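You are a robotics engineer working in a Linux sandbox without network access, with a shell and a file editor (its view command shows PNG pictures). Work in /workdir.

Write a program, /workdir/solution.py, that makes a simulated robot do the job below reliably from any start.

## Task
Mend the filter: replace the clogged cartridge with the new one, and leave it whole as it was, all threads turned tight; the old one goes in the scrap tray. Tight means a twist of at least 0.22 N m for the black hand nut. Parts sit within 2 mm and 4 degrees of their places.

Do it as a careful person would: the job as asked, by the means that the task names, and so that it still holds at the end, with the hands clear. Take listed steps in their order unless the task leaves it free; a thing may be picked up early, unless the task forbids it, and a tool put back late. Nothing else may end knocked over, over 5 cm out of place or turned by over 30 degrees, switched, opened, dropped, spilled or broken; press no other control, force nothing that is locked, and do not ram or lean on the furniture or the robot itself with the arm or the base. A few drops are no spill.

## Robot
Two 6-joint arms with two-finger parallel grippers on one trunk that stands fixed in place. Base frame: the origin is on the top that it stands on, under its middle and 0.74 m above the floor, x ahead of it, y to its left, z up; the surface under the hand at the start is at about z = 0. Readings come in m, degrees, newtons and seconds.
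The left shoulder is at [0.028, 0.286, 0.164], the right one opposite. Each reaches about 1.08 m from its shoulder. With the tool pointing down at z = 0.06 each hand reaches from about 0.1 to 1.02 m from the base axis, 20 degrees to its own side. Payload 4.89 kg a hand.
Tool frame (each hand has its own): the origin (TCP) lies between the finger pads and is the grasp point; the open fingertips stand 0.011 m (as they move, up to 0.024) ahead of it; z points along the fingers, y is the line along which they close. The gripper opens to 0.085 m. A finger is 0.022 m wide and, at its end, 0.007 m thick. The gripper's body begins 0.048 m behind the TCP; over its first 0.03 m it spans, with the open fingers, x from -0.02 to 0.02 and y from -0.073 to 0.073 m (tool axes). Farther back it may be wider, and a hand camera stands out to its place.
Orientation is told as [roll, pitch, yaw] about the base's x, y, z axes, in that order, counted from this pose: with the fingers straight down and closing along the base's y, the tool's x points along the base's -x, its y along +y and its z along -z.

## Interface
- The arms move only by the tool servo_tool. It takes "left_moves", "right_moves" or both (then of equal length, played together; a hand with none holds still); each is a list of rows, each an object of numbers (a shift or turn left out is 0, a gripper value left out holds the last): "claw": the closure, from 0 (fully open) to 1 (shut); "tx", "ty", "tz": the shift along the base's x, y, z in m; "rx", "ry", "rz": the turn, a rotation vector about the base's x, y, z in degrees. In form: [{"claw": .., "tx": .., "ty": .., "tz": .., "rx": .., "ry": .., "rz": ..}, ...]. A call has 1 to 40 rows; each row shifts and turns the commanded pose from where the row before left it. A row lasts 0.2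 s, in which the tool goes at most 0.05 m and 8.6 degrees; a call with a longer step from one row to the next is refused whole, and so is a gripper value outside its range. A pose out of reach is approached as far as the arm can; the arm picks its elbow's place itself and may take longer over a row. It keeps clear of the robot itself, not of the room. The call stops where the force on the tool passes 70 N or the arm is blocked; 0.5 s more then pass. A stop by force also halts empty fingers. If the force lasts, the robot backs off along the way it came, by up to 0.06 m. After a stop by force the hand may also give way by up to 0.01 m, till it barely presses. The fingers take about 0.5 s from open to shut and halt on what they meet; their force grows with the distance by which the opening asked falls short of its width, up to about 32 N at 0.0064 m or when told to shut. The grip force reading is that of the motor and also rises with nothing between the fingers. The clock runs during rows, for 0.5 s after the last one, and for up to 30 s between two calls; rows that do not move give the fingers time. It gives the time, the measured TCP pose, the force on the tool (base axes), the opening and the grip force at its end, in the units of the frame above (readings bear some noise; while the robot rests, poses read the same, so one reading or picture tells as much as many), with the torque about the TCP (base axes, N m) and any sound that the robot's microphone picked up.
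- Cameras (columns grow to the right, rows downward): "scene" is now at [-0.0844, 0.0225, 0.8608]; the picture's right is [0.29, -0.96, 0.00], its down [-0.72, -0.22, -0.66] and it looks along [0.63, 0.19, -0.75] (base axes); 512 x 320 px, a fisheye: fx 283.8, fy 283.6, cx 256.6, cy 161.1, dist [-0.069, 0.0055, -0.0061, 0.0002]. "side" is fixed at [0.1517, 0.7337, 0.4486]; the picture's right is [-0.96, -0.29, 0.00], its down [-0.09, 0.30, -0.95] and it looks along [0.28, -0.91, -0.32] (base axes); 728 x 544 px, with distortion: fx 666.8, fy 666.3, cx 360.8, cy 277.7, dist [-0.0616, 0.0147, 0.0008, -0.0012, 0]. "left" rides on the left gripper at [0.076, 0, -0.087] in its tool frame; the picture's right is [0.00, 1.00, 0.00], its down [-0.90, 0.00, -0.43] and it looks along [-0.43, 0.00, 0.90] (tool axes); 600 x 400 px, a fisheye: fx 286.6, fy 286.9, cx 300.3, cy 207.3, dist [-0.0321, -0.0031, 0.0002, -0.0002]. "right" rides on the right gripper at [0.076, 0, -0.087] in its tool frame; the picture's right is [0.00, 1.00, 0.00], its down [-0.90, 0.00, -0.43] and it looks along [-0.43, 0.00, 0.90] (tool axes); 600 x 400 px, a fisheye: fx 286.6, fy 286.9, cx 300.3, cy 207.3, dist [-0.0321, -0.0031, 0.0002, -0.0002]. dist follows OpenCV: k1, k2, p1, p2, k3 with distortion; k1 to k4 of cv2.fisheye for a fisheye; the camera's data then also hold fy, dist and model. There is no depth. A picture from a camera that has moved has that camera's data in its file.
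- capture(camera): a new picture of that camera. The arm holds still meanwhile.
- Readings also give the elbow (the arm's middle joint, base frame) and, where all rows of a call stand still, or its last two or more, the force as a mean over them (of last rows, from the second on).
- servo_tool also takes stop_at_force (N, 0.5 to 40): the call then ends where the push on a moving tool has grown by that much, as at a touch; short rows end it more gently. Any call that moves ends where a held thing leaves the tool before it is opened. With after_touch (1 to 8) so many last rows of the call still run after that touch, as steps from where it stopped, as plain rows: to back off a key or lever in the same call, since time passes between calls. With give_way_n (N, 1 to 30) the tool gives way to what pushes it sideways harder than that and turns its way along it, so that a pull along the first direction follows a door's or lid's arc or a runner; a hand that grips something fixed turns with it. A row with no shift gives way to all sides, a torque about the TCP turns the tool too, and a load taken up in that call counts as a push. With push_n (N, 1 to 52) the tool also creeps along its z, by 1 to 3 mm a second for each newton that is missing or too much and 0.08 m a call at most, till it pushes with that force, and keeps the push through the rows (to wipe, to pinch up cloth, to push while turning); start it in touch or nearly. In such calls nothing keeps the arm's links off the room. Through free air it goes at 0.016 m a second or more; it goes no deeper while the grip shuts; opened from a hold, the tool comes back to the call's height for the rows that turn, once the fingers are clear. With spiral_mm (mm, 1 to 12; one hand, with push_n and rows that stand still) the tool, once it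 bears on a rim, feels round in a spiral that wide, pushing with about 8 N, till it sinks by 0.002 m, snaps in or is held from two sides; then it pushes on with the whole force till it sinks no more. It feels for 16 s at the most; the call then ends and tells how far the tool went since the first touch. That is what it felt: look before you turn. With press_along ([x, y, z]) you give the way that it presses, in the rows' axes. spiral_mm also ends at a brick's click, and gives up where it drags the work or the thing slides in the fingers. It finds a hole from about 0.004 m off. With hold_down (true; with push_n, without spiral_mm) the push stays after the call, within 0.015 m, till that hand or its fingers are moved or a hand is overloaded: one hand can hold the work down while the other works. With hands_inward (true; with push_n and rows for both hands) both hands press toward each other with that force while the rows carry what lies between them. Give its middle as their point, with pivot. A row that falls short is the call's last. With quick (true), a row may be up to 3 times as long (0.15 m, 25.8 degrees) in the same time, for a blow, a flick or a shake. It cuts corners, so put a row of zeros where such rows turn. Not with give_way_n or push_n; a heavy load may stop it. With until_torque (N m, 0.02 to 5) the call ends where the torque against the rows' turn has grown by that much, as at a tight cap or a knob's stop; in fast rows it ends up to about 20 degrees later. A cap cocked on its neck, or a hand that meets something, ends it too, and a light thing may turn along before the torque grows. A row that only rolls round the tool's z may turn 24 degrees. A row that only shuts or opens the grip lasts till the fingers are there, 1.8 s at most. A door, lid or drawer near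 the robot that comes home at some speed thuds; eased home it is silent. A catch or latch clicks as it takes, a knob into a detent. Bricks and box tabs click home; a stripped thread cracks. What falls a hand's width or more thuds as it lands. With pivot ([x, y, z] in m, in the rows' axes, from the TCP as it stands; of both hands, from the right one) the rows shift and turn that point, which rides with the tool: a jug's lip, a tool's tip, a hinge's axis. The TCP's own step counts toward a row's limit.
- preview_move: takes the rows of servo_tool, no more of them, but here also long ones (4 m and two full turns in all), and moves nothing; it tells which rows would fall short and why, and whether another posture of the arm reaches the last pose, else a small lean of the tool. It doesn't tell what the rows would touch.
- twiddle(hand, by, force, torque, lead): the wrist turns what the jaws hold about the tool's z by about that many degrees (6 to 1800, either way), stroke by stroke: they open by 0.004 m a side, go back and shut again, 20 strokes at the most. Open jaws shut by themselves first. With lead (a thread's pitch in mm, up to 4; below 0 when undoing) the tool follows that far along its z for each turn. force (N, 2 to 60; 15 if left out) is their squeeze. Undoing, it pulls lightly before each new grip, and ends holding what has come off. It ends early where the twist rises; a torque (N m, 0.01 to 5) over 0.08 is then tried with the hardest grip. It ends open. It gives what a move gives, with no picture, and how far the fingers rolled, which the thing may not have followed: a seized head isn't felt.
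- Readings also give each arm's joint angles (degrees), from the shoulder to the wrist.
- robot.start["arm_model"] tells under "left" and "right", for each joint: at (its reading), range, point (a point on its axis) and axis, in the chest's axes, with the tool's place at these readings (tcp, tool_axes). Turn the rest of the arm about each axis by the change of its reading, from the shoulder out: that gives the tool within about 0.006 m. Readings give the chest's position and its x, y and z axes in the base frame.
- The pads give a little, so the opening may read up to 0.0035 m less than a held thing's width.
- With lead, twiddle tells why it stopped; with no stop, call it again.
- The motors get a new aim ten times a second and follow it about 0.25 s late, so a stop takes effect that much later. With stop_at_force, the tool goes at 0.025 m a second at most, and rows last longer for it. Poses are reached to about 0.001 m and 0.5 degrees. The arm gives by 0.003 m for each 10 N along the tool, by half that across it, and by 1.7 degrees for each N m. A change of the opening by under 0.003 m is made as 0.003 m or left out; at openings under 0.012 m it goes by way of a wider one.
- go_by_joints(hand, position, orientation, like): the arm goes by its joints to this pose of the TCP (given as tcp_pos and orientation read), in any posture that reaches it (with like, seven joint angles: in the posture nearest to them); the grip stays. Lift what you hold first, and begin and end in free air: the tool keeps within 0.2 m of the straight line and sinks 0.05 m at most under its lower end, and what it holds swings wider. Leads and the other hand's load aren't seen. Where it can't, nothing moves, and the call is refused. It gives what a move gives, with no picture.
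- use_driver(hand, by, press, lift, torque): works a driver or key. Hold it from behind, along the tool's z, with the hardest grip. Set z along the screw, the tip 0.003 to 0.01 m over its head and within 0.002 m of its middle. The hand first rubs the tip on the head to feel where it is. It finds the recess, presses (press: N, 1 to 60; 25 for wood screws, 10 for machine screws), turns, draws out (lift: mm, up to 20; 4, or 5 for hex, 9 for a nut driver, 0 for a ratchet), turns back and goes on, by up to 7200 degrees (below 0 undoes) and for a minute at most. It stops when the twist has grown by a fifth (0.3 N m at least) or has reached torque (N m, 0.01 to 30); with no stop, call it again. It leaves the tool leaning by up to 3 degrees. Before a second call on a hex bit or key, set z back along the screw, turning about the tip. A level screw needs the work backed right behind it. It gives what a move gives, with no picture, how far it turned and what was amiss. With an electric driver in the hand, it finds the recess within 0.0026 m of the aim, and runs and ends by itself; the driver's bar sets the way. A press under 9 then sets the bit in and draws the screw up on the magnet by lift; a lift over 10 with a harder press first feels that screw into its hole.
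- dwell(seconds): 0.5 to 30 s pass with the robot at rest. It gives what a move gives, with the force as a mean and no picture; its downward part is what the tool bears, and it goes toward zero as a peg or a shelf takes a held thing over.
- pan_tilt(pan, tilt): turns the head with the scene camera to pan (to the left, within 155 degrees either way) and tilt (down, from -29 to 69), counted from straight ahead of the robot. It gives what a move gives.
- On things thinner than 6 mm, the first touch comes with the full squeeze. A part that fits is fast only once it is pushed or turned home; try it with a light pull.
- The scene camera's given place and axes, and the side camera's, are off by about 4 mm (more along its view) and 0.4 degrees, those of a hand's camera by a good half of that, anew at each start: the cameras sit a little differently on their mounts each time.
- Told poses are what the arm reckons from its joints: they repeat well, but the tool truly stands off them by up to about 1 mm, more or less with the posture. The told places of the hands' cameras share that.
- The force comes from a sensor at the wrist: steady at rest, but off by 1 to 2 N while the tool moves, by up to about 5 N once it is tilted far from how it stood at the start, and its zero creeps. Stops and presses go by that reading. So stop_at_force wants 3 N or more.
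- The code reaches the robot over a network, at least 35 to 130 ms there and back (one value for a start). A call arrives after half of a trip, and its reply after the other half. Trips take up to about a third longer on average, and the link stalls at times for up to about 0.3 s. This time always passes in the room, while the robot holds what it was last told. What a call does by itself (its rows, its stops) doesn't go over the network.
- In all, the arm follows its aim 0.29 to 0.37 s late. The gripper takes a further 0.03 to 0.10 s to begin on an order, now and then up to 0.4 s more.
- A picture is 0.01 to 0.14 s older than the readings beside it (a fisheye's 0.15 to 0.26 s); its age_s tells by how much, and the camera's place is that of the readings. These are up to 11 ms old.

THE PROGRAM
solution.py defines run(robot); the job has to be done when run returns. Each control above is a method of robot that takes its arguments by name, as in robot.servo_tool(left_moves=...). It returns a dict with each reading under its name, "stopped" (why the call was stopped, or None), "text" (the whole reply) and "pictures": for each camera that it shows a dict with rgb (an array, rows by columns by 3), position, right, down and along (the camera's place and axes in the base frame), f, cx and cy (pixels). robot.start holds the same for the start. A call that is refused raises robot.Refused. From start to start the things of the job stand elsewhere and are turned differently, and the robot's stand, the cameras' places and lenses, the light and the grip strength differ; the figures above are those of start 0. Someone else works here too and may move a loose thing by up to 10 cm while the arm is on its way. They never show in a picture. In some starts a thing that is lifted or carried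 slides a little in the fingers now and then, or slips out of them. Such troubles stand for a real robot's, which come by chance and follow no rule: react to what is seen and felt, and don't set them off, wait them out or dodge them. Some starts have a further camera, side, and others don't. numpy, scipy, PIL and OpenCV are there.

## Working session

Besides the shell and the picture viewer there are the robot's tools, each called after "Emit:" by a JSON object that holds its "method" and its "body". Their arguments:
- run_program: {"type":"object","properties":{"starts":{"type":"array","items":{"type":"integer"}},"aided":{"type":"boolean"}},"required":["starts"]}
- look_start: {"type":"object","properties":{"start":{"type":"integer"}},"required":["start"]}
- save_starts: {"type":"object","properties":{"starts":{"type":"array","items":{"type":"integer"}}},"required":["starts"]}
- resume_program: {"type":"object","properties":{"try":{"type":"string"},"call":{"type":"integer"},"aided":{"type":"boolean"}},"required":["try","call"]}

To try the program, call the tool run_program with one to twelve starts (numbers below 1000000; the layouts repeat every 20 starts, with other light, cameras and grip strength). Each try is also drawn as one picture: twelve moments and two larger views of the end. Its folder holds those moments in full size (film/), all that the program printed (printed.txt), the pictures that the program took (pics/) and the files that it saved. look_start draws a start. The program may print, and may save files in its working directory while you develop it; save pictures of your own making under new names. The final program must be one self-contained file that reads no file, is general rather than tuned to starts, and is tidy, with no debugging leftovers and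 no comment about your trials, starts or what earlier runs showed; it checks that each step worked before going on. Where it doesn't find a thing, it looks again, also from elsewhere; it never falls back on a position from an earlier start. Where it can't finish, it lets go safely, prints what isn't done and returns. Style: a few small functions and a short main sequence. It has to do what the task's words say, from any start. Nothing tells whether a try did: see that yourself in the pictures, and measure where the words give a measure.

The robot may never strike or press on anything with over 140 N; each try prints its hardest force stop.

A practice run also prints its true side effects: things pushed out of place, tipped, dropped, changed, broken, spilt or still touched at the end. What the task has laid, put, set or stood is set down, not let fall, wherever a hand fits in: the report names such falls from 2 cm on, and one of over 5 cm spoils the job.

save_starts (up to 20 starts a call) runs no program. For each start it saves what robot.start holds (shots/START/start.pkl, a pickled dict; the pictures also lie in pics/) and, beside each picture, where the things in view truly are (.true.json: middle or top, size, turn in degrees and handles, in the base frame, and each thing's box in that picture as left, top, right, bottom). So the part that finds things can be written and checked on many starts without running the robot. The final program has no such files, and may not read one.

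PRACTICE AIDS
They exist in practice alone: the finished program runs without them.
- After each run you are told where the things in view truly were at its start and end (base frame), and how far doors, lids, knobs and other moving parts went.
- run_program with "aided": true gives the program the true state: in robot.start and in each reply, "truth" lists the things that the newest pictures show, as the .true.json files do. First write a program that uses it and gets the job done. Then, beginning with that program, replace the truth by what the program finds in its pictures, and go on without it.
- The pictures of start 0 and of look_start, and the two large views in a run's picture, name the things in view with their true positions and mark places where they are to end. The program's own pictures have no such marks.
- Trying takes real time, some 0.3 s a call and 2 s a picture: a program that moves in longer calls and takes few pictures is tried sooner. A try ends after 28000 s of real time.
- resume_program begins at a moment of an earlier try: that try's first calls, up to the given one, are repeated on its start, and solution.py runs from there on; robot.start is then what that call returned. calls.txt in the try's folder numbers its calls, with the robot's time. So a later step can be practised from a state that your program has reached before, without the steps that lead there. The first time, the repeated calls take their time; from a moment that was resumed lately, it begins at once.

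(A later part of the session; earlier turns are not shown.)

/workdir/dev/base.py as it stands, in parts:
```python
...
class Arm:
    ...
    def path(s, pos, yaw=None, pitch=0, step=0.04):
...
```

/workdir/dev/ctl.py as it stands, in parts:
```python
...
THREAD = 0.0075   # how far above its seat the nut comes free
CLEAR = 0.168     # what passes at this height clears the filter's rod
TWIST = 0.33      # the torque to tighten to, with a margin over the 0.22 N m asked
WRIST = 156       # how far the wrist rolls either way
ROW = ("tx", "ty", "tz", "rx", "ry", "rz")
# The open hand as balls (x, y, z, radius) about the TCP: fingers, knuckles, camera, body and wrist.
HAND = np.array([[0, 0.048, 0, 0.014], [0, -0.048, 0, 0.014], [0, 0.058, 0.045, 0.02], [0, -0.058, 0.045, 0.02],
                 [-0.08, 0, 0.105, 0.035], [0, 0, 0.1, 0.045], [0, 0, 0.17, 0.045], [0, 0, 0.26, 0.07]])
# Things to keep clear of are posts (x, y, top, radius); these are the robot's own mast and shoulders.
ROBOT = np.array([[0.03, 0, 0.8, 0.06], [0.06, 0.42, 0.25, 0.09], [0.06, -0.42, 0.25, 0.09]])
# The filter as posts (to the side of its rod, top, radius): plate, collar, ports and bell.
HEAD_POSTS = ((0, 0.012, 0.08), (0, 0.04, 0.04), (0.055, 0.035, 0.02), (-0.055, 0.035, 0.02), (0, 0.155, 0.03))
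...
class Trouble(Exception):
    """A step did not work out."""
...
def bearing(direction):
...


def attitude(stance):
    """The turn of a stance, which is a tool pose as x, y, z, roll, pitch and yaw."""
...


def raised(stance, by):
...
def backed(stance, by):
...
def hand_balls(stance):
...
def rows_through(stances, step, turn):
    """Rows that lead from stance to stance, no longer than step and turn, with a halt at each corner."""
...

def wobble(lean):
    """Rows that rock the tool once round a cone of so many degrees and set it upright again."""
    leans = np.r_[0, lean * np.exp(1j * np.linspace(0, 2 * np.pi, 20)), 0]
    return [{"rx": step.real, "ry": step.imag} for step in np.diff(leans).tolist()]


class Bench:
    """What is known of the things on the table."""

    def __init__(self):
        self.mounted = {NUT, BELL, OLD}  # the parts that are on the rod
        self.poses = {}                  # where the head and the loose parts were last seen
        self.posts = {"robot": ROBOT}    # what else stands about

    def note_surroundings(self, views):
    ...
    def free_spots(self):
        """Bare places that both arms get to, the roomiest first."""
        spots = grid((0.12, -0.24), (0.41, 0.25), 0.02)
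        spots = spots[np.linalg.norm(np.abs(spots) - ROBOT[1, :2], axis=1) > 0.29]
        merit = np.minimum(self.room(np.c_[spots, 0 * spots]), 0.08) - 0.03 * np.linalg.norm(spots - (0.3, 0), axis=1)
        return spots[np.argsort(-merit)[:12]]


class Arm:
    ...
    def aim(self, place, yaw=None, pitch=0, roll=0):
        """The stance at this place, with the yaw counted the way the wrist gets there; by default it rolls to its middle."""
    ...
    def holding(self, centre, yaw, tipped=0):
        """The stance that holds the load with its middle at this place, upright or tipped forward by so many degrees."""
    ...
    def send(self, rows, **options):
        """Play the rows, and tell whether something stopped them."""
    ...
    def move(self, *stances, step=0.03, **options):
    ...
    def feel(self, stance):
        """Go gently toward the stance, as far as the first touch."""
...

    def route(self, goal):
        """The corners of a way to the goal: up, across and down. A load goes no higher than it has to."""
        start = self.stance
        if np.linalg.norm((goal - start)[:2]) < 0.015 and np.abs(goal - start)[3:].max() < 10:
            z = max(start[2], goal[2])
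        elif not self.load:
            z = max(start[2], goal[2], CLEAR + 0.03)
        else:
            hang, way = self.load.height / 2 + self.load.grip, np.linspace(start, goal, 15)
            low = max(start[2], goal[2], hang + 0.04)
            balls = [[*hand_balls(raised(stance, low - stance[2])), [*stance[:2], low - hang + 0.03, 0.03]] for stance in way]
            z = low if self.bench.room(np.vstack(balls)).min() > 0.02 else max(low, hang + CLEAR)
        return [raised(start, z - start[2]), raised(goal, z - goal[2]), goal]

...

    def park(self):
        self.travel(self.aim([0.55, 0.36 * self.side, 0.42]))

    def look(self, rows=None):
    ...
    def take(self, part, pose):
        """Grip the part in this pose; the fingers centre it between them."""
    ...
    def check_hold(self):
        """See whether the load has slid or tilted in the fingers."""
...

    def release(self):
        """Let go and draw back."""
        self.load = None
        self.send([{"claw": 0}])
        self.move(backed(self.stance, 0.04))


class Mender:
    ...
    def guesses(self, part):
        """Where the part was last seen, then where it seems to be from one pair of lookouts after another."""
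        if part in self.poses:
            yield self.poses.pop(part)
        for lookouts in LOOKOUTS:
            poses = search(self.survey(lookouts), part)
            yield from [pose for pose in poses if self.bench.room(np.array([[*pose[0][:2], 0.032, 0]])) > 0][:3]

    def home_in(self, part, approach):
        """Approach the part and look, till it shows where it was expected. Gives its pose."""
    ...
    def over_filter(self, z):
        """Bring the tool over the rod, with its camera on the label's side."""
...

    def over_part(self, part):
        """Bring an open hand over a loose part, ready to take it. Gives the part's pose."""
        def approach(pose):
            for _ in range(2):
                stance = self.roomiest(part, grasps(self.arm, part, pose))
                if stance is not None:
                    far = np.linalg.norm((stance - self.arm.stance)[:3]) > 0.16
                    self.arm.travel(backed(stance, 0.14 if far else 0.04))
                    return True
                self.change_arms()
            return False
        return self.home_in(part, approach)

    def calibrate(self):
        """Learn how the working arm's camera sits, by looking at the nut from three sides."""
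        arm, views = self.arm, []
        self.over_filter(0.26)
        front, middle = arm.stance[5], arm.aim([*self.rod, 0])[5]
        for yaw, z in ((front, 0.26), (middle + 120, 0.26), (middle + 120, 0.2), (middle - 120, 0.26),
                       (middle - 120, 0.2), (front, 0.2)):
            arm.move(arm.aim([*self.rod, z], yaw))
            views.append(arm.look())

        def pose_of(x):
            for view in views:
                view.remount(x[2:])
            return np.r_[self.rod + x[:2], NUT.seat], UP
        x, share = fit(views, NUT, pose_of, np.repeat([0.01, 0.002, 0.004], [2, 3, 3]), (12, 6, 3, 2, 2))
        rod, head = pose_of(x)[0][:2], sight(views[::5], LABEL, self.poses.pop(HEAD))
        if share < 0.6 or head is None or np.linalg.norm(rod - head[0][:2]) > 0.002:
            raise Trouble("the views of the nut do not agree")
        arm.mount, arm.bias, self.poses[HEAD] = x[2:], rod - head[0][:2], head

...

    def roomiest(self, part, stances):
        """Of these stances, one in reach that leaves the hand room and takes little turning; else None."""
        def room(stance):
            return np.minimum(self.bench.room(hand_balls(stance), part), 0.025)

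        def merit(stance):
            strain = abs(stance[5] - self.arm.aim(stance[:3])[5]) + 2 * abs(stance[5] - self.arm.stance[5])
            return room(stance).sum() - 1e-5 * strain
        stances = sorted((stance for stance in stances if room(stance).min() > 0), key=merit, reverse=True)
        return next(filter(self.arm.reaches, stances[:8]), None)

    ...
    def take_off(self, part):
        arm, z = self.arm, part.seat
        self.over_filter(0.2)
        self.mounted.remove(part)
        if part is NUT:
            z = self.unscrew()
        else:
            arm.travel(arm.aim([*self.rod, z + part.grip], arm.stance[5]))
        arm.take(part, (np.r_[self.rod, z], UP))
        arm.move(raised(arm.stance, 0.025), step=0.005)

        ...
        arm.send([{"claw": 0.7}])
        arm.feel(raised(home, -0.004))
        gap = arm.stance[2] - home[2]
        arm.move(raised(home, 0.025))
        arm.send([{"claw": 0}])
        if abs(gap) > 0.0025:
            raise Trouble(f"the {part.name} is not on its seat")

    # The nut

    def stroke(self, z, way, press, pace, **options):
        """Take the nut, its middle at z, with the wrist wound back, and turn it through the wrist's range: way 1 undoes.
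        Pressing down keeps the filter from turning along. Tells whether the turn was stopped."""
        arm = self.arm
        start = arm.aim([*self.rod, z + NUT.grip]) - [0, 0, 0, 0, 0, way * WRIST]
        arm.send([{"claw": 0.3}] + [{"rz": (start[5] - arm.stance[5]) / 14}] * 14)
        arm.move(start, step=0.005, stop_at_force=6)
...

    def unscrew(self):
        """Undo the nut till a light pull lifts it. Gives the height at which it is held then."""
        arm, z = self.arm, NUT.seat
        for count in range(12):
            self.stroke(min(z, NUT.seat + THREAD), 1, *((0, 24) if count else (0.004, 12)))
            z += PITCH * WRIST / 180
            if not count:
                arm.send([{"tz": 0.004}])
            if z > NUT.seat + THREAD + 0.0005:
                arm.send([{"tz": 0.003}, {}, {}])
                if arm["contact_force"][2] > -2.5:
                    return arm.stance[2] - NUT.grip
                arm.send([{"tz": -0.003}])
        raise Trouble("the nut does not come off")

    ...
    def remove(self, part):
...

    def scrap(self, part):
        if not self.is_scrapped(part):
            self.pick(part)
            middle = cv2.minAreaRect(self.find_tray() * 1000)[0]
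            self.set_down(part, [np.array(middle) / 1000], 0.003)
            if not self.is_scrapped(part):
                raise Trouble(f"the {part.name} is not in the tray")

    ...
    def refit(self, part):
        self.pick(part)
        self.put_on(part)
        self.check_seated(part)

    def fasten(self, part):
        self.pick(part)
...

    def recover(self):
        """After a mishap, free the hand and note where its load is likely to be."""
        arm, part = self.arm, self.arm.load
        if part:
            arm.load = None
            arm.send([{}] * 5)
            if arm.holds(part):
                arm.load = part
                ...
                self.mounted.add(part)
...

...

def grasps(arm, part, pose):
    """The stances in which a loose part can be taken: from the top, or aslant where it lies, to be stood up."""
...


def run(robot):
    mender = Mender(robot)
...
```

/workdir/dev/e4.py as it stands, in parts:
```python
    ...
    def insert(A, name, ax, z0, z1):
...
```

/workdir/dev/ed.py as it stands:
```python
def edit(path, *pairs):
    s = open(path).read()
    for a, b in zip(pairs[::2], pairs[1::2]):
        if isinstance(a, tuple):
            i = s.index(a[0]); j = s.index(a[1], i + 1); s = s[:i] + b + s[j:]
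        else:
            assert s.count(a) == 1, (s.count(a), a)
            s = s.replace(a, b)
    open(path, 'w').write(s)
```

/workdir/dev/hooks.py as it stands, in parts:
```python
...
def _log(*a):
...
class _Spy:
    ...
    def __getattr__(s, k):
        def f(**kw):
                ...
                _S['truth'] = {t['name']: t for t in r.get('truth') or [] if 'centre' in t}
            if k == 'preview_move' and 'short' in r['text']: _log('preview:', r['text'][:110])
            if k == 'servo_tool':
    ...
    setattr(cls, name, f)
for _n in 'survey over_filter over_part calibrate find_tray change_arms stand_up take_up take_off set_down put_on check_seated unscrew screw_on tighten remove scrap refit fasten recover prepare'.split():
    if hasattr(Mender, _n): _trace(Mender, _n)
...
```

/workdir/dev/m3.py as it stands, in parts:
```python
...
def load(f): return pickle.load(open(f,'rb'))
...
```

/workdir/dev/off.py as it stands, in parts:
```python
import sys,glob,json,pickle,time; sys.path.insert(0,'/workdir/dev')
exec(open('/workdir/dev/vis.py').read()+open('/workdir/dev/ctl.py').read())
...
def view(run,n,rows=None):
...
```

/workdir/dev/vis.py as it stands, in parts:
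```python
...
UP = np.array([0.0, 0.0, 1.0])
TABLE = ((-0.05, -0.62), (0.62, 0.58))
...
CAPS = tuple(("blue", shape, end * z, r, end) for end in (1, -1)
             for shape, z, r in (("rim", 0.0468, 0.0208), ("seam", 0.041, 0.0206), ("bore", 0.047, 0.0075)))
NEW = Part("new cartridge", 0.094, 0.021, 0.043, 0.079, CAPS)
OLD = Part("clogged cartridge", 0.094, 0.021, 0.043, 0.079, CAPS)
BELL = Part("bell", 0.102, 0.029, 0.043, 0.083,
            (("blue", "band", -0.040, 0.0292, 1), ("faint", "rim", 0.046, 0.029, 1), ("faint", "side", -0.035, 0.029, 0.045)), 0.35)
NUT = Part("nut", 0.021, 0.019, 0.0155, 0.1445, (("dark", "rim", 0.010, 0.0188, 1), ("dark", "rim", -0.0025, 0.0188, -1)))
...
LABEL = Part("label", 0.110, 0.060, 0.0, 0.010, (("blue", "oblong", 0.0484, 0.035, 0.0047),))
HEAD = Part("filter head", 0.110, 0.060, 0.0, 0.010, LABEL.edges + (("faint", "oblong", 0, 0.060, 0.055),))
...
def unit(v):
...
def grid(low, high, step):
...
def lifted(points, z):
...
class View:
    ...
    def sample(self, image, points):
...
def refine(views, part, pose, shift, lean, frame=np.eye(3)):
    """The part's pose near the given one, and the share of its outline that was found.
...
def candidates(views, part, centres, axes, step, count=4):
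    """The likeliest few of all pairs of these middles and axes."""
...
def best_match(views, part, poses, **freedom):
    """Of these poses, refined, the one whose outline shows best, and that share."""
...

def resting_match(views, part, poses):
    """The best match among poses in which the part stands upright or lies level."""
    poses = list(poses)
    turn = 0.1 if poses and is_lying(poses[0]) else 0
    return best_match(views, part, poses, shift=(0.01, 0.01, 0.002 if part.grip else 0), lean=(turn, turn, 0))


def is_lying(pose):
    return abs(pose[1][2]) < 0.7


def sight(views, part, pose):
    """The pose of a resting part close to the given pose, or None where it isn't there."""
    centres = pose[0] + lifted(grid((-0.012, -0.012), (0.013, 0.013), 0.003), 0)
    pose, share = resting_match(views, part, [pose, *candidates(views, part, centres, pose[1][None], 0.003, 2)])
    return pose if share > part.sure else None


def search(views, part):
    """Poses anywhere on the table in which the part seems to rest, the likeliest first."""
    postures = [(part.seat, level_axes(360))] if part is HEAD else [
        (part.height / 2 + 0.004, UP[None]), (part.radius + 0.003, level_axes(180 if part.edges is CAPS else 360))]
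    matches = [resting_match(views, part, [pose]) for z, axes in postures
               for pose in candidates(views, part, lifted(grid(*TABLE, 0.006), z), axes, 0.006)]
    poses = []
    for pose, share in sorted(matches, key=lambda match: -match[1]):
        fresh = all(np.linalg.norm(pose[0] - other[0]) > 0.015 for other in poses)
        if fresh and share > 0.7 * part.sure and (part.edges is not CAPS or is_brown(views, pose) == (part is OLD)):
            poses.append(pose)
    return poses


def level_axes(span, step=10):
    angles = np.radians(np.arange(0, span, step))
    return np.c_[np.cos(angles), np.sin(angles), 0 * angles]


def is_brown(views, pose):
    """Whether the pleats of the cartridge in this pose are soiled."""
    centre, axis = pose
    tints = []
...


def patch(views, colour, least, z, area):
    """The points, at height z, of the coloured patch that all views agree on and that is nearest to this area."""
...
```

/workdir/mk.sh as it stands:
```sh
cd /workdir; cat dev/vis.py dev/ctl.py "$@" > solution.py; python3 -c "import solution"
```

```bash
cd /workdir && cp dev/ctl.py dev/ctl_010.py && cp dev/vis.py dev/vis_010.py && cat > /tmp/p.py <<'EOF'
import sys; sys.path.insert(0,'/workdir/dev')
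from ed import edit
edit('dev/vis.py',
("def resting_match(", "def level_axes("), '''def resting_match(views, part, poses):
    """The best match among poses in which the part stands or lies, and the share of its outline that was found."""
    turn = 0.1 * is_lying(poses[0])
    loose = part not in (HEAD, LABEL)
    pose, share = best_match(views, part, poses, shift=(0.01, 0.01, 0.002 * loose), lean=(turn, turn, 0.2 * turn * loose))
    return pose, share * colours_agree(views, part, pose)


def is_lying(pose):
    return abs(pose[1][2]) < 0.7


def is_upright(pose):
    return pose[1][2] > 0.7


def colours_agree(views, part, pose):
    """Check what the outline doesn't tell: only the clogged cartridge is brown, only an upturned nut shows its brass hub."""
    centre, axis = pose

    def mostly(colour, least, points):
        tints = np.array([view.sample(view.tint[colour], points) for view in views])
        return np.mean(tints > least) > np.mean(tints <= least)
    if part.edges is CAPS:
        front = unit(np.cross(axis, np.cross(np.mean([view.eye for view in views], axis=0) - centre, axis)))
        return mostly("brown", 1.2, centre + 0.02 * front + np.outer(np.linspace(-0.03, 0.03, 20), axis)) == (part is OLD)
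    if part is NUT and not is_lying(pose):
        return mostly("blue", 0.75, centre + 0.01 * UP + 0.007 * level_axes(360)) == is_upright(pose)
    return True


def sight(views, part, pose):
    """The pose of a resting part close to the given pose, or None where it isn't there."""
    centres = pose[0] + lifted(grid((-0.012, -0.012), (0.013, 0.013), 0.003), 0)
    pose, share = resting_match(views, part, [pose, *candidates(views, part, centres, pose[1][None], 0.003, 2)])
    return pose if share > part.sure else None


def search(views, part):
    """Poses anywhere on the table in which the part seems to rest, the likeliest first."""
    standing, lying = part.height / 2 + 0.004, part.radius + 0.003
    if part is HEAD:
        postures = [(part.seat, level_axes(360))]
    elif part.edges is CAPS:
        postures = [(standing, UP[None]), (lying, level_axes(180))]
    else:
        postures = [(standing, UP[None]), (standing, -UP[None]), (lying, level_axes(360))]
    matches = [resting_match(views, part, [pose]) for z, axes in postures
               for pose in candidates(views, part, lifted(grid(*TABLE, 0.006), z), axes, 0.006)]
    poses = []
    for pose, share in sorted(matches, key=lambda match: -match[1]):
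        if share > 0.7 * part.sure and all(np.linalg.norm(pose[0] - other[0]) > 0.015 for other in poses):
            poses.append(pose)
    return poses


''',
("def is_brown(", "def patch("), "",
'''        front = unit(np.cross(axis, np.cross(np.mean([view.eye for view in views], axis=0) - centre, axis)))
        return mostly("brown", 1.2, centre + 0.02 * front + np.outer(np.linspace(-0.03, 0.03, 20), axis)) == (part is OLD)
''','''        core = centre + np.outer(np.linspace(-0.03, 0.03, 20), axis)
        pleats = [core + 0.02 * unit(np.cross(axis, np.cross(view.eye - centre, axis))) for view in views]
        return mostly("brown", 1.2, pleats) == (part is OLD)
''',
'''    def mostly(colour, least, points):
        tints = np.array([view.sample(view.tint[colour], points) for view in views])
''','''    def mostly(colour, least, spots):
        tints = np.array([view.sample(view.tint[colour], points) for view, points in zip(views, spots)])
''',
"centre + 0.01 * UP + 0.007 * level_axes(360))", "[centre + 0.01 * UP + 0.007 * level_axes(360)] * len(views))",
)
edit('dev/ctl.py',
("# Things to keep clear of are posts", "# The filter as posts"), '''# Things to keep clear of are posts (x, y, top, radius); these are the footprints of the robot's mast and arms.
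ROBOT = np.array([[0.03, 0, 0, 0.06], [0.06, 0.42, 0, 0.2], [0.06, -0.42, 0, 0.2]])
''',
'''        """Bare places that both arms get to, the roomiest first."""
        spots = grid((0.12, -0.24), (0.41, 0.25), 0.02)
        spots = spots[np.linalg.norm(np.abs(spots) - ROBOT[1, :2], axis=1) > 0.29]
''','''        """Bare places before the robot, the roomiest first."""
        spots = grid((0.12, -0.24), (0.41, 0.25), 0.02)
''',
"WRIST = 156       # how far the wrist rolls either way\n", "WRIST = 156       # how far the wrist rolls either way\nFAR, NEAR = 0.14, 0.04  # how far short of a loose part the hand stops to look\n",
("def wobble(", "class Bench"), "",
("    def route(self", "    def park("), '''    def wiggle(self):
        """Rock the load on the rim that it bears on, round an ever wider cone, till it sinks in."""
        rim, lean = self.stance[2], 0.24 * np.sqrt(np.arange(101))
        for steps in np.diff(lean * np.exp(5j * np.pi * lean)).reshape(-1, 5).tolist():
            if self.stance[2] > rim - 0.002:
                self.send([{"rx": step.real, "ry": step.imag} for step in steps], push_n=2)

    def route(self, goal):
        """The two corners of a way to the goal: up, across and down. A load goes no higher than it has to."""
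        start = self.stance
        *aside, back = attitude(start).inv().apply((goal - start)[:3])
        if np.hypot(*aside) < 0.015 and np.abs(goal - start)[3:].max() < 10:
            return backed(start, max(back, 0)), backed(goal, max(-back, 0))
        z = max(start[2], goal[2], CLEAR + 0.03)
        if self.load:
            hang, way = self.load.height / 2 + self.load.grip, np.linspace(start, goal, 15)
            low = max(start[2], goal[2], hang + 0.04)
            balls = [[*hand_balls(raised(stance, low - stance[2])), [*stance[:2], low - hang + 0.03, 0.03]] for stance in way]
            z = low if self.bench.room(np.vstack(balls)).min() > 0.02 else max(low, hang + CLEAR)
        return raised(start, z - start[2]), raised(goal, z - goal[2])

    def travel(self, goal):
        """Go to the goal; down among the things on the table the hand stops at a touch."""
        up, over = self.route(goal)
        if goal[2] < min(CLEAR + 0.02, over[2] - 0.005):
            self.move(up, over, over + (goal - over) * max(over[2] - CLEAR - 0.03, 0) / (over[2] - goal[2]))
            self.move(goal, step=0.005, stop_at_force=6)
        else:
            self.move(up, over, goal)

    def reaches(self, *stances):
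        rows = rows_through([self.stance, *self.route(stances[0]), *stances], 0.1, 20)
        return "fall short" not in self.robot.preview_move(**{f"{self.name}_moves": rows[:40]})["text"]

''',
"self.move(backed(self.stance, 0.04))", "self.move(backed(self.stance, NEAR))",
'''            yield self.poses.pop(part)
''','''            yield self.poses[part]
            del self.poses[part]
''',
("    def over_part(", "    def calibrate("), '''    def over_part(self, part):
        """Bring an open hand over a loose part, ready to take it. Gives the part's pose."""
        def approach(pose):
            stance = self.choose_grasp(part, pose)
            if stance is not None:
                arriving = np.linalg.norm((stance - self.arm.stance)[:3]) > FAR + 0.02
                self.arm.travel(backed(stance, FAR if arriving else NEAR))
            return stance is not None
        return self.home_in(part, approach)

''',
("    def roomiest(", "    # The nut"), '''    # Choosing

    def feasible(self, part, stances):
        """Of these stances, those in reach that leave the hand room; first the roomiest that take little turning."""
        def room(stance):
            balls = np.vstack([hand_balls(backed(stance, by)) for by in (0, NEAR, FAR)])
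            return np.minimum(self.bench.room(balls, part), 0.025)

        def merit(stance):
            strain = abs(stance[5] - self.arm.aim(stance[:3])[5]) + 2 * abs(stance[5] - self.arm.stance[5])
            return room(stance).sum() - 1e-5 * strain
        for stance in sorted(stances, key=merit, reverse=True):
            if room(stance).min() > 0 and self.arm.reaches(backed(stance, FAR), stance):
                yield stance

    def best_grasp(self, part, pose, pitches):
        return next((stance for pitch in pitches for stance in self.feasible(part, grasps(self.arm, part, pose, pitch))), None)

    def choose_grasp(self, part, pose):
        """A stance for taking the loose part, with the other arm if need be; else None."""
        for _ in range(2):
            stance = self.best_grasp(part, pose, (0, 35) if is_upright(pose) else (*SLANTS, 0))
            if stance is not None:
                return stance
            self.change_arms()

    def change_arms(self):
        self.arm.park()
        self.arm, self.idle = self.idle, self.arm

    # Handling

    def take_up(self, part, pose):
        """Take the loose part that was just seen in this pose."""
        stance, seen = self.choose_grasp(part, pose), None
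        arm = self.arm
        if stance is not None:
            arm.travel(backed(stance, NEAR))
            arm.travel(stance)
            seen = sight([arm.look()], part, pose)
        if seen is None or np.linalg.norm(seen[0] - pose[0]) > 0.005:
            raise Trouble(f"the {part.name} is not between the fingers")
        reverse = part.edges is CAPS and seen[1] @ attitude(stance).apply([1, 0, 1]) < 0
        arm.take(part, (seen[0], -seen[1] if reverse else seen[1]))
        del self.poses[part]

    def stand_up(self, part):
        """See to it that the loose part stands upright where it can be taken from the top. Gives its pose."""
        for _ in range(6):
            pose = self.over_part(part)
            if is_upright(pose) and abs(self.arm.stance[4]) < 5:
                return pose
            self.take_up(part, pose)
            self.set_down(part, self.bench.free_spots())
        raise Trouble(f"the {part.name} does not stand")

    def pick(self, part):
        if part in self.mounted:
            self.take_off(part)
        else:
            self.take_up(part, self.stand_up(part))

    def probe(self, part):
        """Feel with the fingertips, either side of the rod, how far above its seat the part is."""
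        arm = self.arm
        home = arm.aim([*self.rod, part.seat + part.height / 2 + 0.0235], arm.stance[5])
        arm.travel(raised(home, 0.025))
        arm.send([{"claw": 0.7}])
        arm.feel(raised(home, -0.005))
        gap = arm.stance[2] - home[2]
        arm.move(raised(home, 0.025))
        arm.send([{"claw": 0}])
        return gap

    def take_off(self, part):
        arm = self.arm
        self.over_filter(0.2)
        z = part.seat + self.probe(part)
        if z < part.seat - 0.003:
            self.mounted.remove(part)
            raise Trouble(f"the {part.name} is not on the filter")
        if part is NUT:
            z = self.unscrew(z)
        else:
            arm.travel(arm.aim([*self.rod, z + part.grip], arm.stance[5]))
        self.mounted.remove(part)
        arm.take(part, (np.r_[self.rod, z], UP))
        arm.move(raised(arm.stance, 0.025), step=0.005)

    def set_down(self, part, places, floor=0):
        """Set the held part down, as nearly upright as the grip allows, at the first of these places that will do."""
        arm = self.arm
        tipped = 90 * round((np.degrees(np.arctan2(*arm.hold[1][::2])) - 5) / 90)
        for place in places:
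            centre = np.r_[place, floor + (part.radius if tipped % 180 else part.height / 2)]
            for stance in self.feasible(part, [arm.holding(centre, yaw, tipped) for yaw in range(0, 360, 30)]):
                pose = centre, attitude(np.r_[centre, 0, tipped, stance[5]]).apply(UP)
                if not tipped or self.best_grasp(part, pose, SLANTS) is not None:
                    if arm.land(centre, stance[5], tipped):
                        self.poses[part] = pose
                        return arm.release()
                    break
        raise Trouble(f"there is no place for the {part.name}")

    def put_on(self, part):
        """Thread the held part onto the rod, down to where it rests, and let go."""
        arm, rest = self.arm, part.seat + (THREAD if part is NUT else 0)
        self.over_filter(CLEAR + part.height / 2 + part.grip + 0.005)
        arm.check_hold()
        home = arm.holding(np.r_[self.rod, rest], arm.stance[5])
        for _ in range(2):
            arm.move(raised(home, CLEAR - rest + part.height / 2))
        for tries_left in (3, 2, 1, 0):
            arm.feel(raised(arm.stance, home[2] - arm.stance[2] - 0.006))
            gap = arm.stance[2] - home[2]
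            on_rod_end = gap > min(0.014, part.height / 4)
            if gap < 0.003 or not tries_left:
                break
            if on_rod_end:
                arm.send([{}] * 3, push_n=8, spiral_mm=4)
            else:
                arm.wiggle()
        if on_rod_end:
            raise Trouble(f"the {part.name} does not go onto the rod")
        self.mounted.add(part)
        arm.release()

    def check_seated(self, part):
        if abs(self.probe(part)) > 0.002:
            raise Trouble(f"the {part.name} is not on its seat")

''',
'''    def release(self):
''','''    def land(self, centre, yaw, tipped):
        """Lower the load to this place till it touches, and tell whether it got there."""
        self.travel(raised(self.holding(centre, yaw, tipped), 0.03))
        self.check_hold()
        stance = self.holding(centre, yaw, tipped)
        self.move(raised(stance, 0.025), step=0.005)
        self.feel(raised(stance, -0.01))
        return self.stance[2] - stance[2] < 0.008

    def release(self):
''',
'''    def unscrew(self):
        """Undo the nut till a light pull lifts it. Gives the height at which it is held then."""
        arm, z = self.arm, NUT.seat
''','''    def unscrew(self, z):
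        """Undo the nut, its middle at z, till a light pull lifts it. Gives the height at which it is held then."""
        arm = self.arm
''',
'''        arm.send([{"tz": 0.004}])
        return twist > 0.85 * TWIST
''','''        arm.send([{"tz": 0.004}])
        print(f"The nut took a twist of {twist:.2f} N m.")
        return twist > 0.85 * TWIST
''',
'''    def scrap(self, part):
''','''    def scrap(self, part):
        if "tray" in self.bench.posts and self.bench.posts["tray"][:, 1].mean() * self.arm.side < -0.1:
            self.change_arms()
''',
('''        self.over_filter(0.2)
        pose, share = refine([self.arm.look()], part''', '''    def recover('''), '''        self.check_seated(part)

''',
("def grasps(", "def run("), '''def grasps(arm, part, pose, pitch):
    """The stances in which a hand that leans by this pitch can take a loose part."""
    centre, axis = pose
    if not is_lying(pose):
        return [arm.aim(centre + part.grip * UP + 0.0002 * pitch * back, bearing(back), pitch) for back in level_axes(360, 30)]
    tops = (axis,) if pitch and part.edges is not CAPS else (axis, -axis)
    return [arm.aim(centre + (0.018 if pitch else 0) * top + (0.029 - part.radius) * UP, bearing(top), pitch) for top in tops]


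''',
"FAR, NEAR =", "SLANTS = (55, 45)  # a part taken at such a pitch can be set down a quarter turn nearer to upright\nFAR, NEAR =",
)
edit('dev/hooks.py', "check_seated unscrew", "probe unscrew",
"if k == 'preview_move' and 'short' in r['text']: _log('preview:', r['text'][:110])", "if k == 'preview_move' and 'short' in r['text']: _log('preview:', r['text'][r['text'].index('('):][:70])")
EOF
python3 /tmp/p.py && cat > dev/drop.py <<'EOF'

# ---- practice only: let a carried part fall ----
_D = {}
_send = Arm.send
def _dropping(self, rows, **o):
    if 'rng' not in _D:
        _D['rng'] = np.random.default_rng(int(abs(self.robot.start['left_tcp_pos'][0] * 1e4 + self.robot.start['left_contact_force'][0] * 1e6)) + SEED)
        _D['left'] = {p: _D['rng'].uniform(0.1, 0.6 if p in (NUT, BELL) else 0.36) for p in DROPS}
    part = self.load
    if part in _D['left'] and not o:
        for i, r in enumerate(rows):
            _D['left'][part] -= np.linalg.norm([r.get(k, 0) for k in ('tx', 'ty', 'tz')])
            if _D['left'][part] < 0:
                del _D['left'][part]
                self.load = None
                _send(self, rows[:i + 1]); 
                tilt = _D['rng'].normal(0, 2, 2).clip(-5, 5).tolist()
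                if self.stance[2] > 0.19 + part.height * 0.8: _send(self, [{'rx': tilt[0], 'ry': tilt[1]}] * 3)
                _send(self, [{'claw': 0}]); _send(self, [{}] * 4); _send(self, [{'tz': 0.03}, {'claw': 1}])
                _log('DROP', part.name, self.stance[:3] * 1000); print('DROP', part.name)
                self.load = part
                return _send(self, [{}])
    return _send(self, rows, **o)
Arm.send = _dropping
DROPS = (NUT, BELL, OLD, NEW); SEED = 0
EOF
sh mk.sh dev/hooks.py
```

```text
(no output)
```

Emit:
{"method": "run_program", "body": {"starts": [25,24,2,45], "aided": true}}

```text
start 25: the program ran to its end; ended at 353 s after 358 calls; force stops 0; side effects: none; picture: runs/014_start25/film.png
truly, at the start (base frame, m): water filter head middle [0.332, 0.096, 0.076], turned -83.0 degrees; new cartridge middle [0.141, 0.197, 0.021], turned -12.0 degrees; clear filter bell middle [0.332, 0.096, 0.083], turned -83.0 degrees; black hand nut middle [0.332, 0.096, 0.144], turned -83.0 degrees; clogged cartridge middle [0.332, 0.096, 0.079], turned -83.0 degrees; scrap tray top [0.345, -0.083, 0.003], turned -95.0 degrees; water filter leaflet middle [0.608, 0.137, 0.133], turned -92.0 degrees; small green board middle [0.34, 0.31, 0.005], turned -90.0 degrees; scrap tray middle [0.345, -0.083, 0.015], turned -95.0 degrees
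truly, at the end (base frame, m): water filter head middle [0.332, 0.096, 0.076], turned -83.0 degrees; new cartridge middle [0.141, 0.197, 0.021], turned -12.0 degrees; clear filter bell middle [0.332, 0.095, 0.083], turned -83.0 degrees; black hand nut middle [0.064, 0.034, 0.011], turned 57.0 degrees; clogged cartridge middle [0.332, 0.095, 0.079], turned -83.0 degrees; scrap tray top [0.345, -0.083, 0.003], turned -95.0 degrees; tall coffee glass middle [0.485, -0.52, 0.066], turned -90.0 degrees; water filter leaflet middle [0.608, 0.137, 0.133], turned -92.0 degrees; glass holder middle [0.39, -0.497, 0.035], turned -90.0 degrees
Setback: the left hand fell short of its aim.
Setback: the nut slipped out of the fingers.
Setback: the nut is not between the fingers.
Setback: the nut is not between the fingers.
Setback: the nut is not between the fingers.
Setback: the nut is not between the fingers.
Not done: take the nut off; take the bell off; put the clogged cartridge in the scrap tray; fit the new cartridge; put the bell back; screw the nut tight; make sure that the clogged cartridge is still in the tray.

start 24: the program ran to its end; ended at 652 s after 466 calls; force stops 0; side effects: none; picture: runs/014_start24/film.png
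truly, at the start (base frame, m): water filter head middle [0.208, -0.032, 0.076], turned -111.0 degrees; new cartridge middle [0.215, 0.195, 0.057], turned 139.0 degrees; clear filter bell middle [0.208, -0.032, 0.083], turned -111.0 degrees; black hand nut middle [0.208, -0.032, 0.144], turned -111.0 degrees; clogged cartridge middle [0.208, -0.032, 0.079], turned -111.0 degrees; scrap tray top [0.286, -0.22, 0.003], turned -103.0 degrees; water filter leaflet middle [0.551, 0.04, 0.133], turned -85.0 degrees; small green board middle [0.284, 0.218, 0.005], turned -75.0 degrees; tall coffee glass middle [0.435, -0.62, 0.066], turned -90.0 degrees
truly, at the end (base frame, m): 
Setback: the new cartridge slipped out of the fingers.
Setback: the new cartridge slipped out of the fingers.
Setback: the bell is not between the fingers.
Setback: the left hand fell short of its aim.
Setback: the left hand fell short of its aim.
Setback: the left hand fell short of its aim.
Setback: the left hand fell short of its aim.
Setback: the left hand fell short of its aim.
Not done: put the bell back; screw the nut tight; make sure that the clogged cartridge is still in the tray.

start 2: the program ran to its end; ended at 626 s after 327 calls; force stops 0; side effects: none; picture: runs/014_start2/film.png
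truly, at the start (base frame, m): water filter head middle [0.236, -0.066, 0.076], turned -61.0 degrees; new cartridge middle [0.373, 0.081, 0.057], turned 47.0 degrees; clear filter bell middle [0.236, -0.066, 0.083], turned -61.0 degrees; black hand nut middle [0.236, -0.066, 0.144], turned -61.0 degrees; clogged cartridge middle [0.236, -0.066, 0.079], turned -61.0 degrees; scrap tray top [0.371, -0.302, 0.003], turned -63.0 degrees; water filter leaflet middle [0.614, 0.093, 0.133], turned -94.0 degrees; tall coffee glass middle [0.485, -0.67, 0.066], turned -90.0 degrees; glass holder middle [0.39, -0.647, 0.035], turned -90.0 degrees; white serving board middle [0.365, -0.65, 0.005], turned -90.0 degrees; small green board middle [0.34, 0.16, 0.005], turned -90.0 degrees
truly, at the end (base frame, m): water filter head middle [0.236, -0.066, 0.076], turned -61.0 degrees; new cartridge middle [0.235, -0.065, 0.079], turned 76.0 degrees; clear filter bell middle [0.235, -0.065, 0.083], turned -62.0 degrees; black hand nut middle [0.236, -0.066, 0.145], turned -58.0 degrees; clogged cartridge middle [0.376, -0.299, 0.051], turned -96.0 degrees; scrap tray top [0.371, -0.302, 0.003], turned -63.0 degrees; water filter leaflet middle [0.614, 0.093, 0.133], turned -94.0 degrees
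The nut took a twist of 0.35 N m.
The filter is mended.

start 45: the program ran to its end; ended at 826 s after 459 calls; force stops 0; side effects: none; picture: runs/014_start45/film.png
truly, at the start (base frame, m): water filter head middle [0.332, 0.096, 0.076], turned -83.0 degrees; new cartridge middle [0.141, 0.197, 0.021], turned -12.0 degrees; clear filter bell middle [0.332, 0.096, 0.083], turned -83.0 degrees; black hand nut middle [0.332, 0.096, 0.144], turned -83.0 degrees; clogged cartridge middle [0.332, 0.096, 0.079], turned -83.0 degrees; scrap tray top [0.345, -0.083, 0.003], turned -95.0 degrees; water filter leaflet middle [0.608, 0.137, 0.133], turned -92.0 degrees; scrap tray middle [0.345, -0.083, 0.015], turned -95.0 degrees; small green board middle [0.34, 0.31, 0.005], turned -90.0 degrees
truly, at the end (base frame, m): water filter head middle [0.334, 0.095, 0.076], turned -82.0 degrees; new cartridge middle [0.334, 0.095, 0.079], turned 135.0 degrees; clear filter bell middle [0.334, 0.096, 0.083], turned -81.0 degrees; black hand nut middle [0.334, 0.095, 0.145], turned 171.0 degrees; clogged cartridge middle [0.347, -0.082, 0.051], turned -90.0 degrees; scrap tray top [0.345, -0.083, 0.003], turned -95.0 degrees; tall coffee glass middle [0.485, -0.52, 0.066], turned -90.0 degrees; water filter leaflet middle [0.702, 0.16, 0.133], turned -124.0 degrees; glass holder middle [0.39, -0.497, 0.035], turned -90.0 degrees
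Setback: the left hand fell short of its aim.
Setback: the nut is not between the fingers.
The nut took a twist of 0.40 N m.
The filter is mended.
```

```bash
cd /workdir && cat > dev/lg.sh <<'EOF'
sed -E 's/(left|right) joints allow[^|]*(\| )?//' /workdir/runs/$1/log.txt | grep -vE '^ *[0-9]+ +[0-9.]+ +[lr] [0-9]+ (\{\})? +p .* w [0-9.]+ *$' | grep -v "'claw': 0\|'rz'\|'tz': -\?0.00[14]\|'tz': 0}\| refine " | sed -E "s/\{'stop_at_force': ([0-9]+)\}/saf\1/; s/ +/ /g; s/stopped in row [0-9]+ \([a-z]+ hand\): //; s/the force on the tool changed by as much as was asked/TOUCH/; s/ T \[[^]]*\]//; s/ ax \[-?0.0 -?0.0\]//" | cut -c1-260 | awk '/preview:/{n++; if(n<=1)print; next} {if(n>1)print "   ... " n " previews"; n=0; print}'
EOF
sh dev/lg.sh 014_start25 | awk '/> over_part new/{f=1} f' | grep -v "claw\|l 1 saf6" | head -90
```

```text
 55 85.4 > over_part new cartridge
 55 85.4 > survey
 61 94.2 match new cartridge 0.37 [336.6 99.4 65.4] ERR [195.6 -97.6 44.4] tilt 90
 61 94.2 match new cartridge 0.34 [ 44.3 578.0 51.3] ERR [-96.7 381.0 30.3] tilt 90
 61 94.2 match new cartridge 0.16 [ 58.9 -601.4 50.7] ERR [ -82.1 -798.4 29.7] tilt 90
 61 94.2 match new cartridge 0.31 [ 24.2 568.5 51.6] ERR [-116.8 371.5 30.6] tilt 90
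 61 94.2 match new cartridge 0.87 [140.5 194.0 21.5] ax (78, 0) ERR [-0.5 -3.0 0.5] tilt 90
 61 94.2 match new cartridge 0.80 [143.6 192.9 21.1] ax (74, -1) ERR [ 2.6 -4.1 0.1] tilt 90
 61 94.2 match new cartridge 0.48 [324.7 103.7 22.6] ax (6, 5) ERR [183.7 -93.3 1.6] tilt 90
 61 94.2 match new cartridge 0.47 [327.2 81.1 22.4] ax (6, 4) ERR [ 186.2 -115.9 1.4] tilt 90
 61 94.2 search new cartridge 4 4.1s
 62 94.2 preview: (row 9: the arm would meet the other arm; short by 0.016 m and 7.0 deg
   ... 2 previews
 66 108.6 l 14 saf6 p [115.7 79.9 129.1] [0.1, 45.1, -102.6] F [-2.7, -0.7, -0.6] w 0.0851 
 68 109.4 match new cartridge 0.98 [141.7 196.3 19.1] ax (78, 0) ERR [ 0.7 -0.7 -1.9] tilt 90
 71 118.9 l 30 saf6 p [131.3 146.4 47.9] [0.0, 55.5, -102.2] F [-3.3, -1.1, -0.4] w 0.0851 
 73 119.8 match new cartridge 0.95 [141.5 195.7 19.6] ax (78, 0) ERR [ 0.5 -1.3 -1.4] tilt 90
 73 119.8 > remove nut
 73 119.8 > take_off nut
 73 119.8 > over_filter
 76 127.5 match label 1.00 [333.2 94.6 10.0] ax (-173, 0) ERR [ 1.2 -1.4 -66.0] tilt 0
 76 127.5 > probe nut
 79 133.6 l 12 saf4 p [333.6 94.5 178.6] [0.0, 0.0, 6.9] F [0.5, -0.5, 1.0] w 0.0251 TOUCH
 81 135.8 > unscrew
 83 142.4 l 9 saf6 p [332.8 94.6 160.0] [-0.1, -0.2, 172.3] F [0.2, -0.3, -0.2] w 0.0591 
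 123 225.0 l 3 {'tz': 0.003} p [333.2 94.9 171.3] [0.4, 0.3, 124.4] F [0.5, 0.0, -0.3] w 0.0376 
 125 227.6 > set_down nut
 128 231.9 l 29 saf6 p [181.8 0.7 187.4] [0.0, 0.6, 119.3] F [0.2, 0.0, 0.0] w 0.0376 left hand out of reach, approached as far as the arm can: row 3 (row 3: joint 6 at its end (1 is at the shoulder); short by 0.005 m and 1.0 degrees)
 128 231.9 !! Trouble('the left hand fell short of its aim') [181.8 0.7 187.4 0.0 0.6 119.3] 
 128 231.9 > recover
 129 233.5 > set_down nut
 132 237.5 l 27 saf6 p [181.3 2.2 158.1] [0.3, 0.0, 119.8] F [0.2, 0.0, -0.2] w 0.0376 left hand out of reach, approached as far as the arm can: row 7 (row 7: joint 6 at its end (1 is at the shoulder); short by 0.006 m and 1.0 degrees)
 132 237.5 !! Trouble('the left hand fell short of its aim') [181.3 2.2 158.1 0.3 0.0 119.8] 
 132 237.5 > recover
 133 239.1 > set_down nut
 136 244.5 l 21 saf6 p [180.9 1.1 94.2] [0.1, 0.4, 119.3] F [0.3, 0.5, -0.5] w 0.0376 left hand out of reach, approached as far as the arm can: row 14 (row 14: joint 6 at its end (1 is at the shoulder); short by 0.006 m and 1.0 degrees)
 136 244.5 !! Trouble('the left hand fell short of its aim') [180.9 1.1 94.2 0.1 0.4 119.3] 
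 136 244.5 > remove nut
 136 244.5 > stand_up nut
 136 244.5 > over_part nut
 136 244.5 > survey
 140 253.7 l 14 p [260.0 2.0 380.2] [0.3, 0.1, 0.1] F [-0.1, 0.3, 0.2] w 0.0 heard: thud | the held thing left the tool; the commanded pose is now the measured one
 141 254.6 !! Trouble('the nut slipped out of the fingers') [260.0 2.0 380.2 0.1 0.1 0.1] 
 141 254.6 > recover
 144 258.7 > remove nut
 144 258.7 > stand_up nut
 144 258.7 > over_part nut
 144 258.7 > survey
 150 266.8 match nut 0.55 [ 409.8 -524.8 19.7] ERR [ 345.8 -558.8 8.7] tilt 180
 150 266.8 match nut 0.48 [ 402.6 -470.1 13.5] ERR [ 338.6 -504.1 2.5] tilt 180
 150 266.8 match nut 0.44 [ 412.7 -505.8 16.4] ERR [ 348.7 -539.8 5.4] tilt 180
 150 266.8 match nut 0.00 [65.2 31.6 5.1] ERR [ 1.2 -2.4 -5.9] tilt 180
 150 266.8 match nut 0.00 [ 413.9 -523.7 17.8] ax (0, -90) ERR [ 349.9 -557.7 6.8] tilt 180
 150 266.8 match nut 0.00 [ 407.8 -476.5 13.0] ax (0, -90) ERR [ 343.8 -510.5 2.0] tilt 180
 150 266.8 match nut 0.00 [ 415.6 -510.4 18.3] ax (0, -90) ERR [ 351.6 -544.4 7.3] tilt 180
 150 266.8 match nut 0.68 [64.9 31.6 10.7] ax (0, -90) ERR [ 0.9 -2.4 -0.3] tilt 180
 150 266.8 match nut 0.71 [ 415.4 -499.5 21.4] ax (8, 1) ERR [ 351.4 -533.5 10.4] tilt 180
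 150 266.8 match nut 0.71 [ 422.5 -497.7 21.9] ax (-171, -1) ERR [ 358.5 -531.7 10.9] tilt 180
 150 266.8 match nut 0.58 [ 409.9 -515.7 25.0] ax (128, 0) ERR [ 345.9 -549.7 14.0] tilt 180
 150 266.8 match nut 0.48 [ 403.4 -510.0 25.3] ax (-51, 0) ERR [ 339.4 -544.0 14.3] tilt 180
 150 266.8 search nut 4 8.2s
 151 266.8 preview: (row 14: the arm would meet the robot's body; short by 0.02 m and 0.0 
   ... 19 previews
 172 284.8 l 15 saf6 p [159.6 85.5 125.9] [-0.2, 44.8, 29.7] F [2.5, 0.0, 2.6] w 0.0851 
 174 285.7 match nut 0.86 [65.5 33.0 11.1] ax (0, -90) ERR [ 1.5 -1.0 0.1] tilt 180
 174 285.7 > take_up nut
 175 285.7 preview: (row 11: the arm would meet the robot's body; short by 0.022 m and 0.0
   ... 19 previews
 196 293.6 l 20 saf6 p [98.1 52.5 53.8] [-0.3, 45.2, 30.0] F [2.6, -0.1, 2.0] w 0.0851 
 198 297.5 l 8 saf6 p [74.4 37.2 26.9] [0.4, 45.4, 29.9] F [2.8, 0.1, 2.1] w 0.0851 
 200 298.3 match nut 0.40 [65.2 33.2 11.6] ax (0, -90) ERR [ 1.2 -0.8 0.6] tilt 180
 200 298.3 !! Trouble('the nut is not between the fingers') [74.3 37.1 26.8 0.4 45.4 29.9] 
 200 298.3 > recover
 202 300.5 > remove nut
 202 300.5 > stand_up nut
 202 300.5 > over_part nut
 203 300.5 preview: (row 12: the arm would meet the robot's body; short by 0.02 m and 0.0 
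   ... 19 previews
 225 304.3 match nut 0.61 [65.4 33.1 11.6] ax (0, -90) ERR [ 1.4 -0.9 0.6] tilt 180
 225 304.3 > take_up nut
 226 304.3 preview: (row 12: the arm would meet the robot's body; short by 0.022 m and 0.0
   ... 20 previews
 249 311.8 l 9 saf6 p [73.0 37.0 26.4] [-0.3, 45.2, 30.0] F [2.5, 0.0, 2.1] w 0.0851 
 251 312.8 match nut 0.46 [65.7 33.5 12.2] ax (0, -90) ERR [ 1.7 -0.5 1.2] tilt 180
 251 312.8 !! Trouble('the nut is not between the fingers') [73.2 37.2 26.4 -0.3 45.2 30.0] 
 251 312.8 > recover
 253 314.9 > remove nut
 253 314.9 > stand_up nut
 253 314.9 > over_part nut
 254 314.9 preview: (row 12: the arm would meet the robot's body; short by 0.02 m and 0.0 
```

```bash
cd /workdir && sh dev/lg.sh 014_start24 | awk '/> refit bell/{f=1} f' | head -40; echo ======; sh dev/lg.sh 014_start45 | grep -B8 -A2 '!!'
```

```text
 304 520.3 > refit bell
 304 520.3 > stand_up bell
 304 520.3 > over_part bell
 308 524.5 match bell 0.66 [378.3 -58.3 51.3]
 308 524.5 > take_up bell
 311 530.3 r 13 saf6 p [378.0 -58.4 134.0] [0.1, 0.1, 0.3] F [0.0, 0.6, -0.1] w 0.0852 
 313 534.4 r 8 saf6 p [378.3 -57.9 94.0] [0.1, 0.1, 0.3] F [0.6, 0.5, 0.3] w 0.0852 
 315 535.4 match bell 0.16 [369.3 -71.7 48.9]
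 315 535.4 !! Trouble('the bell is not between the fingers') [378.3 -57.9 94.1 0.1 0.1 0.3] 
 315 535.4 > recover
 317 537.8 > refit bell
 317 537.8 > stand_up bell
 317 537.8 > over_part bell
 321 540.6 match bell 0.20 [366.3 -46.0 51.6]
 321 540.6 > survey
 327 550.8 match bell 0.40 [204.3 -19.2 55.2]
 327 550.8 match bell 0.29 [205.2 7.5 54.7]
 327 550.8 match bell 0.28 [191.4 -38.6 51.6]
 327 550.8 match bell 0.38 [ 194.8 -598.9 53.9]
 327 550.8 match bell 0.45 [200.1 -30.4 55.3] ax (0, -90)
 327 550.8 match bell 0.62 [ 2.6 245.8 55.1] ax (0, -90)
 327 550.8 match bell 0.63 [ 17.7 -258.9 55.4] ax (0, -90)
 327 550.8 match bell 0.46 [ 132.0 -491.5 56.9] ax (0, -90)
 327 550.8 match bell 0.52 [200.2 -24.7 31.9] ax (-20, 4)
 327 550.8 match bell 0.47 [211.0 5.0 32.6] ax (-19, 3)
 327 550.8 match bell 0.52 [ 220.6 -562.5 29.8] ax (36, 0)
 327 550.8 match bell 0.44 [194.9 -37.1 34.1] ax (-25, 4)
 327 550.8 search bell 9 3.8s
 328 550.8 preview: (row 13: the arm would meet the robot's body; short by 0.07 m and 0.0 
   ... 7 previews
 337 563.0 r 4 saf6 p [ 80.5 -149.6 178.8] [-0.2, 55.0, 60.1] F [0.1, -0.3, 2.5] w 0.0852 
 339 564.0 match bell 0.28 [ 16.2 -263.9 55.2] ax (0, -90)
 340 564.0 preview: (row 5: the arm would meet the other arm; short by 0.012 m and 0.0 deg
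   ... 36 previews
 375 564.0 > change_arms
 377 575.1 preview: (row 11: the arm would meet the robot's body; short by 0.025 m and 0.0
   ... 3 previews
 382 583.9 l 5 saf6 p [ 66.0 136.4 178.2] [0.3, 54.7, -60.1] F [-1.0, -1.5, 2.4] w 0.0852 
 384 584.8 match bell 0.32 [ 1.3 246.5 53.7] ax (0, -90)
 387 595.6 l 18 saf6 p [ 327.9 -485.9 109.5] [0.1, 55.0, 36.1] F [0.2, -2.5, 1.4] w 0.0852 
======
 109 206.8 l 1 saf6 p [333.7 95.3 165.8] [0.0, 0.0, 172.4] F [0.0, 0.7, -0.2] w 0.0596 
 110 208.1 l 1 {'claw': 1} p [333.8 95.7 166.0] [0.1, 0.0, 172.9] F [-0.1, 0.3, -0.2] w 0.0368 
 114 217.6 l 1 saf6 p [333.5 95.3 167.5] [0.0, 0.1, 172.5] F [-0.3, 0.1, -0.3] w 0.0596 
 115 219.2 l 1 {'claw': 1} p [333.5 95.0 167.8] [0.1, 0.1, 172.5] F [-0.7, -3.5, 2.3] w 0.0376 
 118 224.8 l 3 {'tz': 0.003} p [333.5 95.4 171.3] [0.1, 0.2, 124.7] F [0.3, 0.3, -0.7] w 0.0376 
 119 225.7 l 1 {'claw': 1} p [333.5 95.4 171.2] [0.1, 0.2, 124.7] F [0.5, 0.2, -0.3] w 0.0376 
 120 227.4 > set_down nut
 123 234.6 l 29 saf6 p [181.5 1.0 124.4] [0.2, 0.2, 119.4] F [-0.1, 0.1, 0.0] w 0.0376 left hand out of reach, approached as far as the arm can: row 16 (row 16: joint 6 at its end (1 is at the shoulder); short by 0.005 m and 1.0 degrees)
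 123 234.6 !! Trouble('the left hand fell short of its aim') [181.5 1.0 124.4 0.2 0.2 119.4] 
 123 234.6 > recover
 124 236.3 > set_down nut
 127 240.6 l 14 saf6 p [182.1 1.1 95.4] [0.2, 0.2, 119.9] F [0.4, 0.4, -0.4] w 0.0376 left hand out of reach, approached as far as the arm can: row 7 (row 7: joint 6 at its end (1 is at the shoulder); short by 0.006 m and 1.0 degrees)
 127 240.6 !! Trouble('the left hand fell short of its aim') [182.1 1.1 95.4 0.2 0.2 119.9] 
 127 240.6 > recover
 128 242.3 > set_down nut
 131 248.0 l 8 saf6 p [181.8 1.2 66.1] [0.3, 0.2, 119.4] F [-0.3, 0.4, -0.2] w 0.0376 left hand out of reach, approached as far as the arm can: row 7 (row 7: joint 6 at its end (1 is at the shoulder); short by 0.005 m and 1.0 degrees)
 131 248.0 !! Trouble('the left hand fell short of its aim') [181.8 1.2 66.1 0.3 0.2 119.4] 
 131 248.0 > remove nut
 131 248.0 > stand_up nut
--
 177 313.0 preview: (row 7: joint 3 at its end (1 is at the shoulder); short by 0.068 m an
   ... 2 previews
 181 329.2 l 5 saf6 p [523.8 275.9 174.3] [0.0, 0.0, 2.3] F [0.1, 0.7, -0.4] w 0.0376 
 183 330.1 match nut 0.82 [523.9 276.0 25.5] ax (5, 2) ERR [ -0.1 -0.0 -131.5] tilt 0
 183 330.1 > take_up nut
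 186 339.0 l 23 saf6 p [573.6 279.9 59.2] [0.3, 54.8, 4.8] F [0.3, 2.0, -0.6] w 0.0376 the left wrist leant on something, up to 13 N
 188 343.3 l 9 saf6 p [541.4 277.1 35.7] [0.3, 54.9, 4.8] F [0.6, 1.3, -0.5] w 0.0376 
 190 344.2 match nut 0.47 [522.1 277.5 25.0] ax (1, 4) ERR [-5.9 1.5 -1.0] tilt 55
 190 344.2 !! Trouble('the nut is not between the fingers') [541.4 277.1 35.7 0.3 54.9 4.8] 
 190 344.2 > recover
 191 346.3 > set_down nut
```

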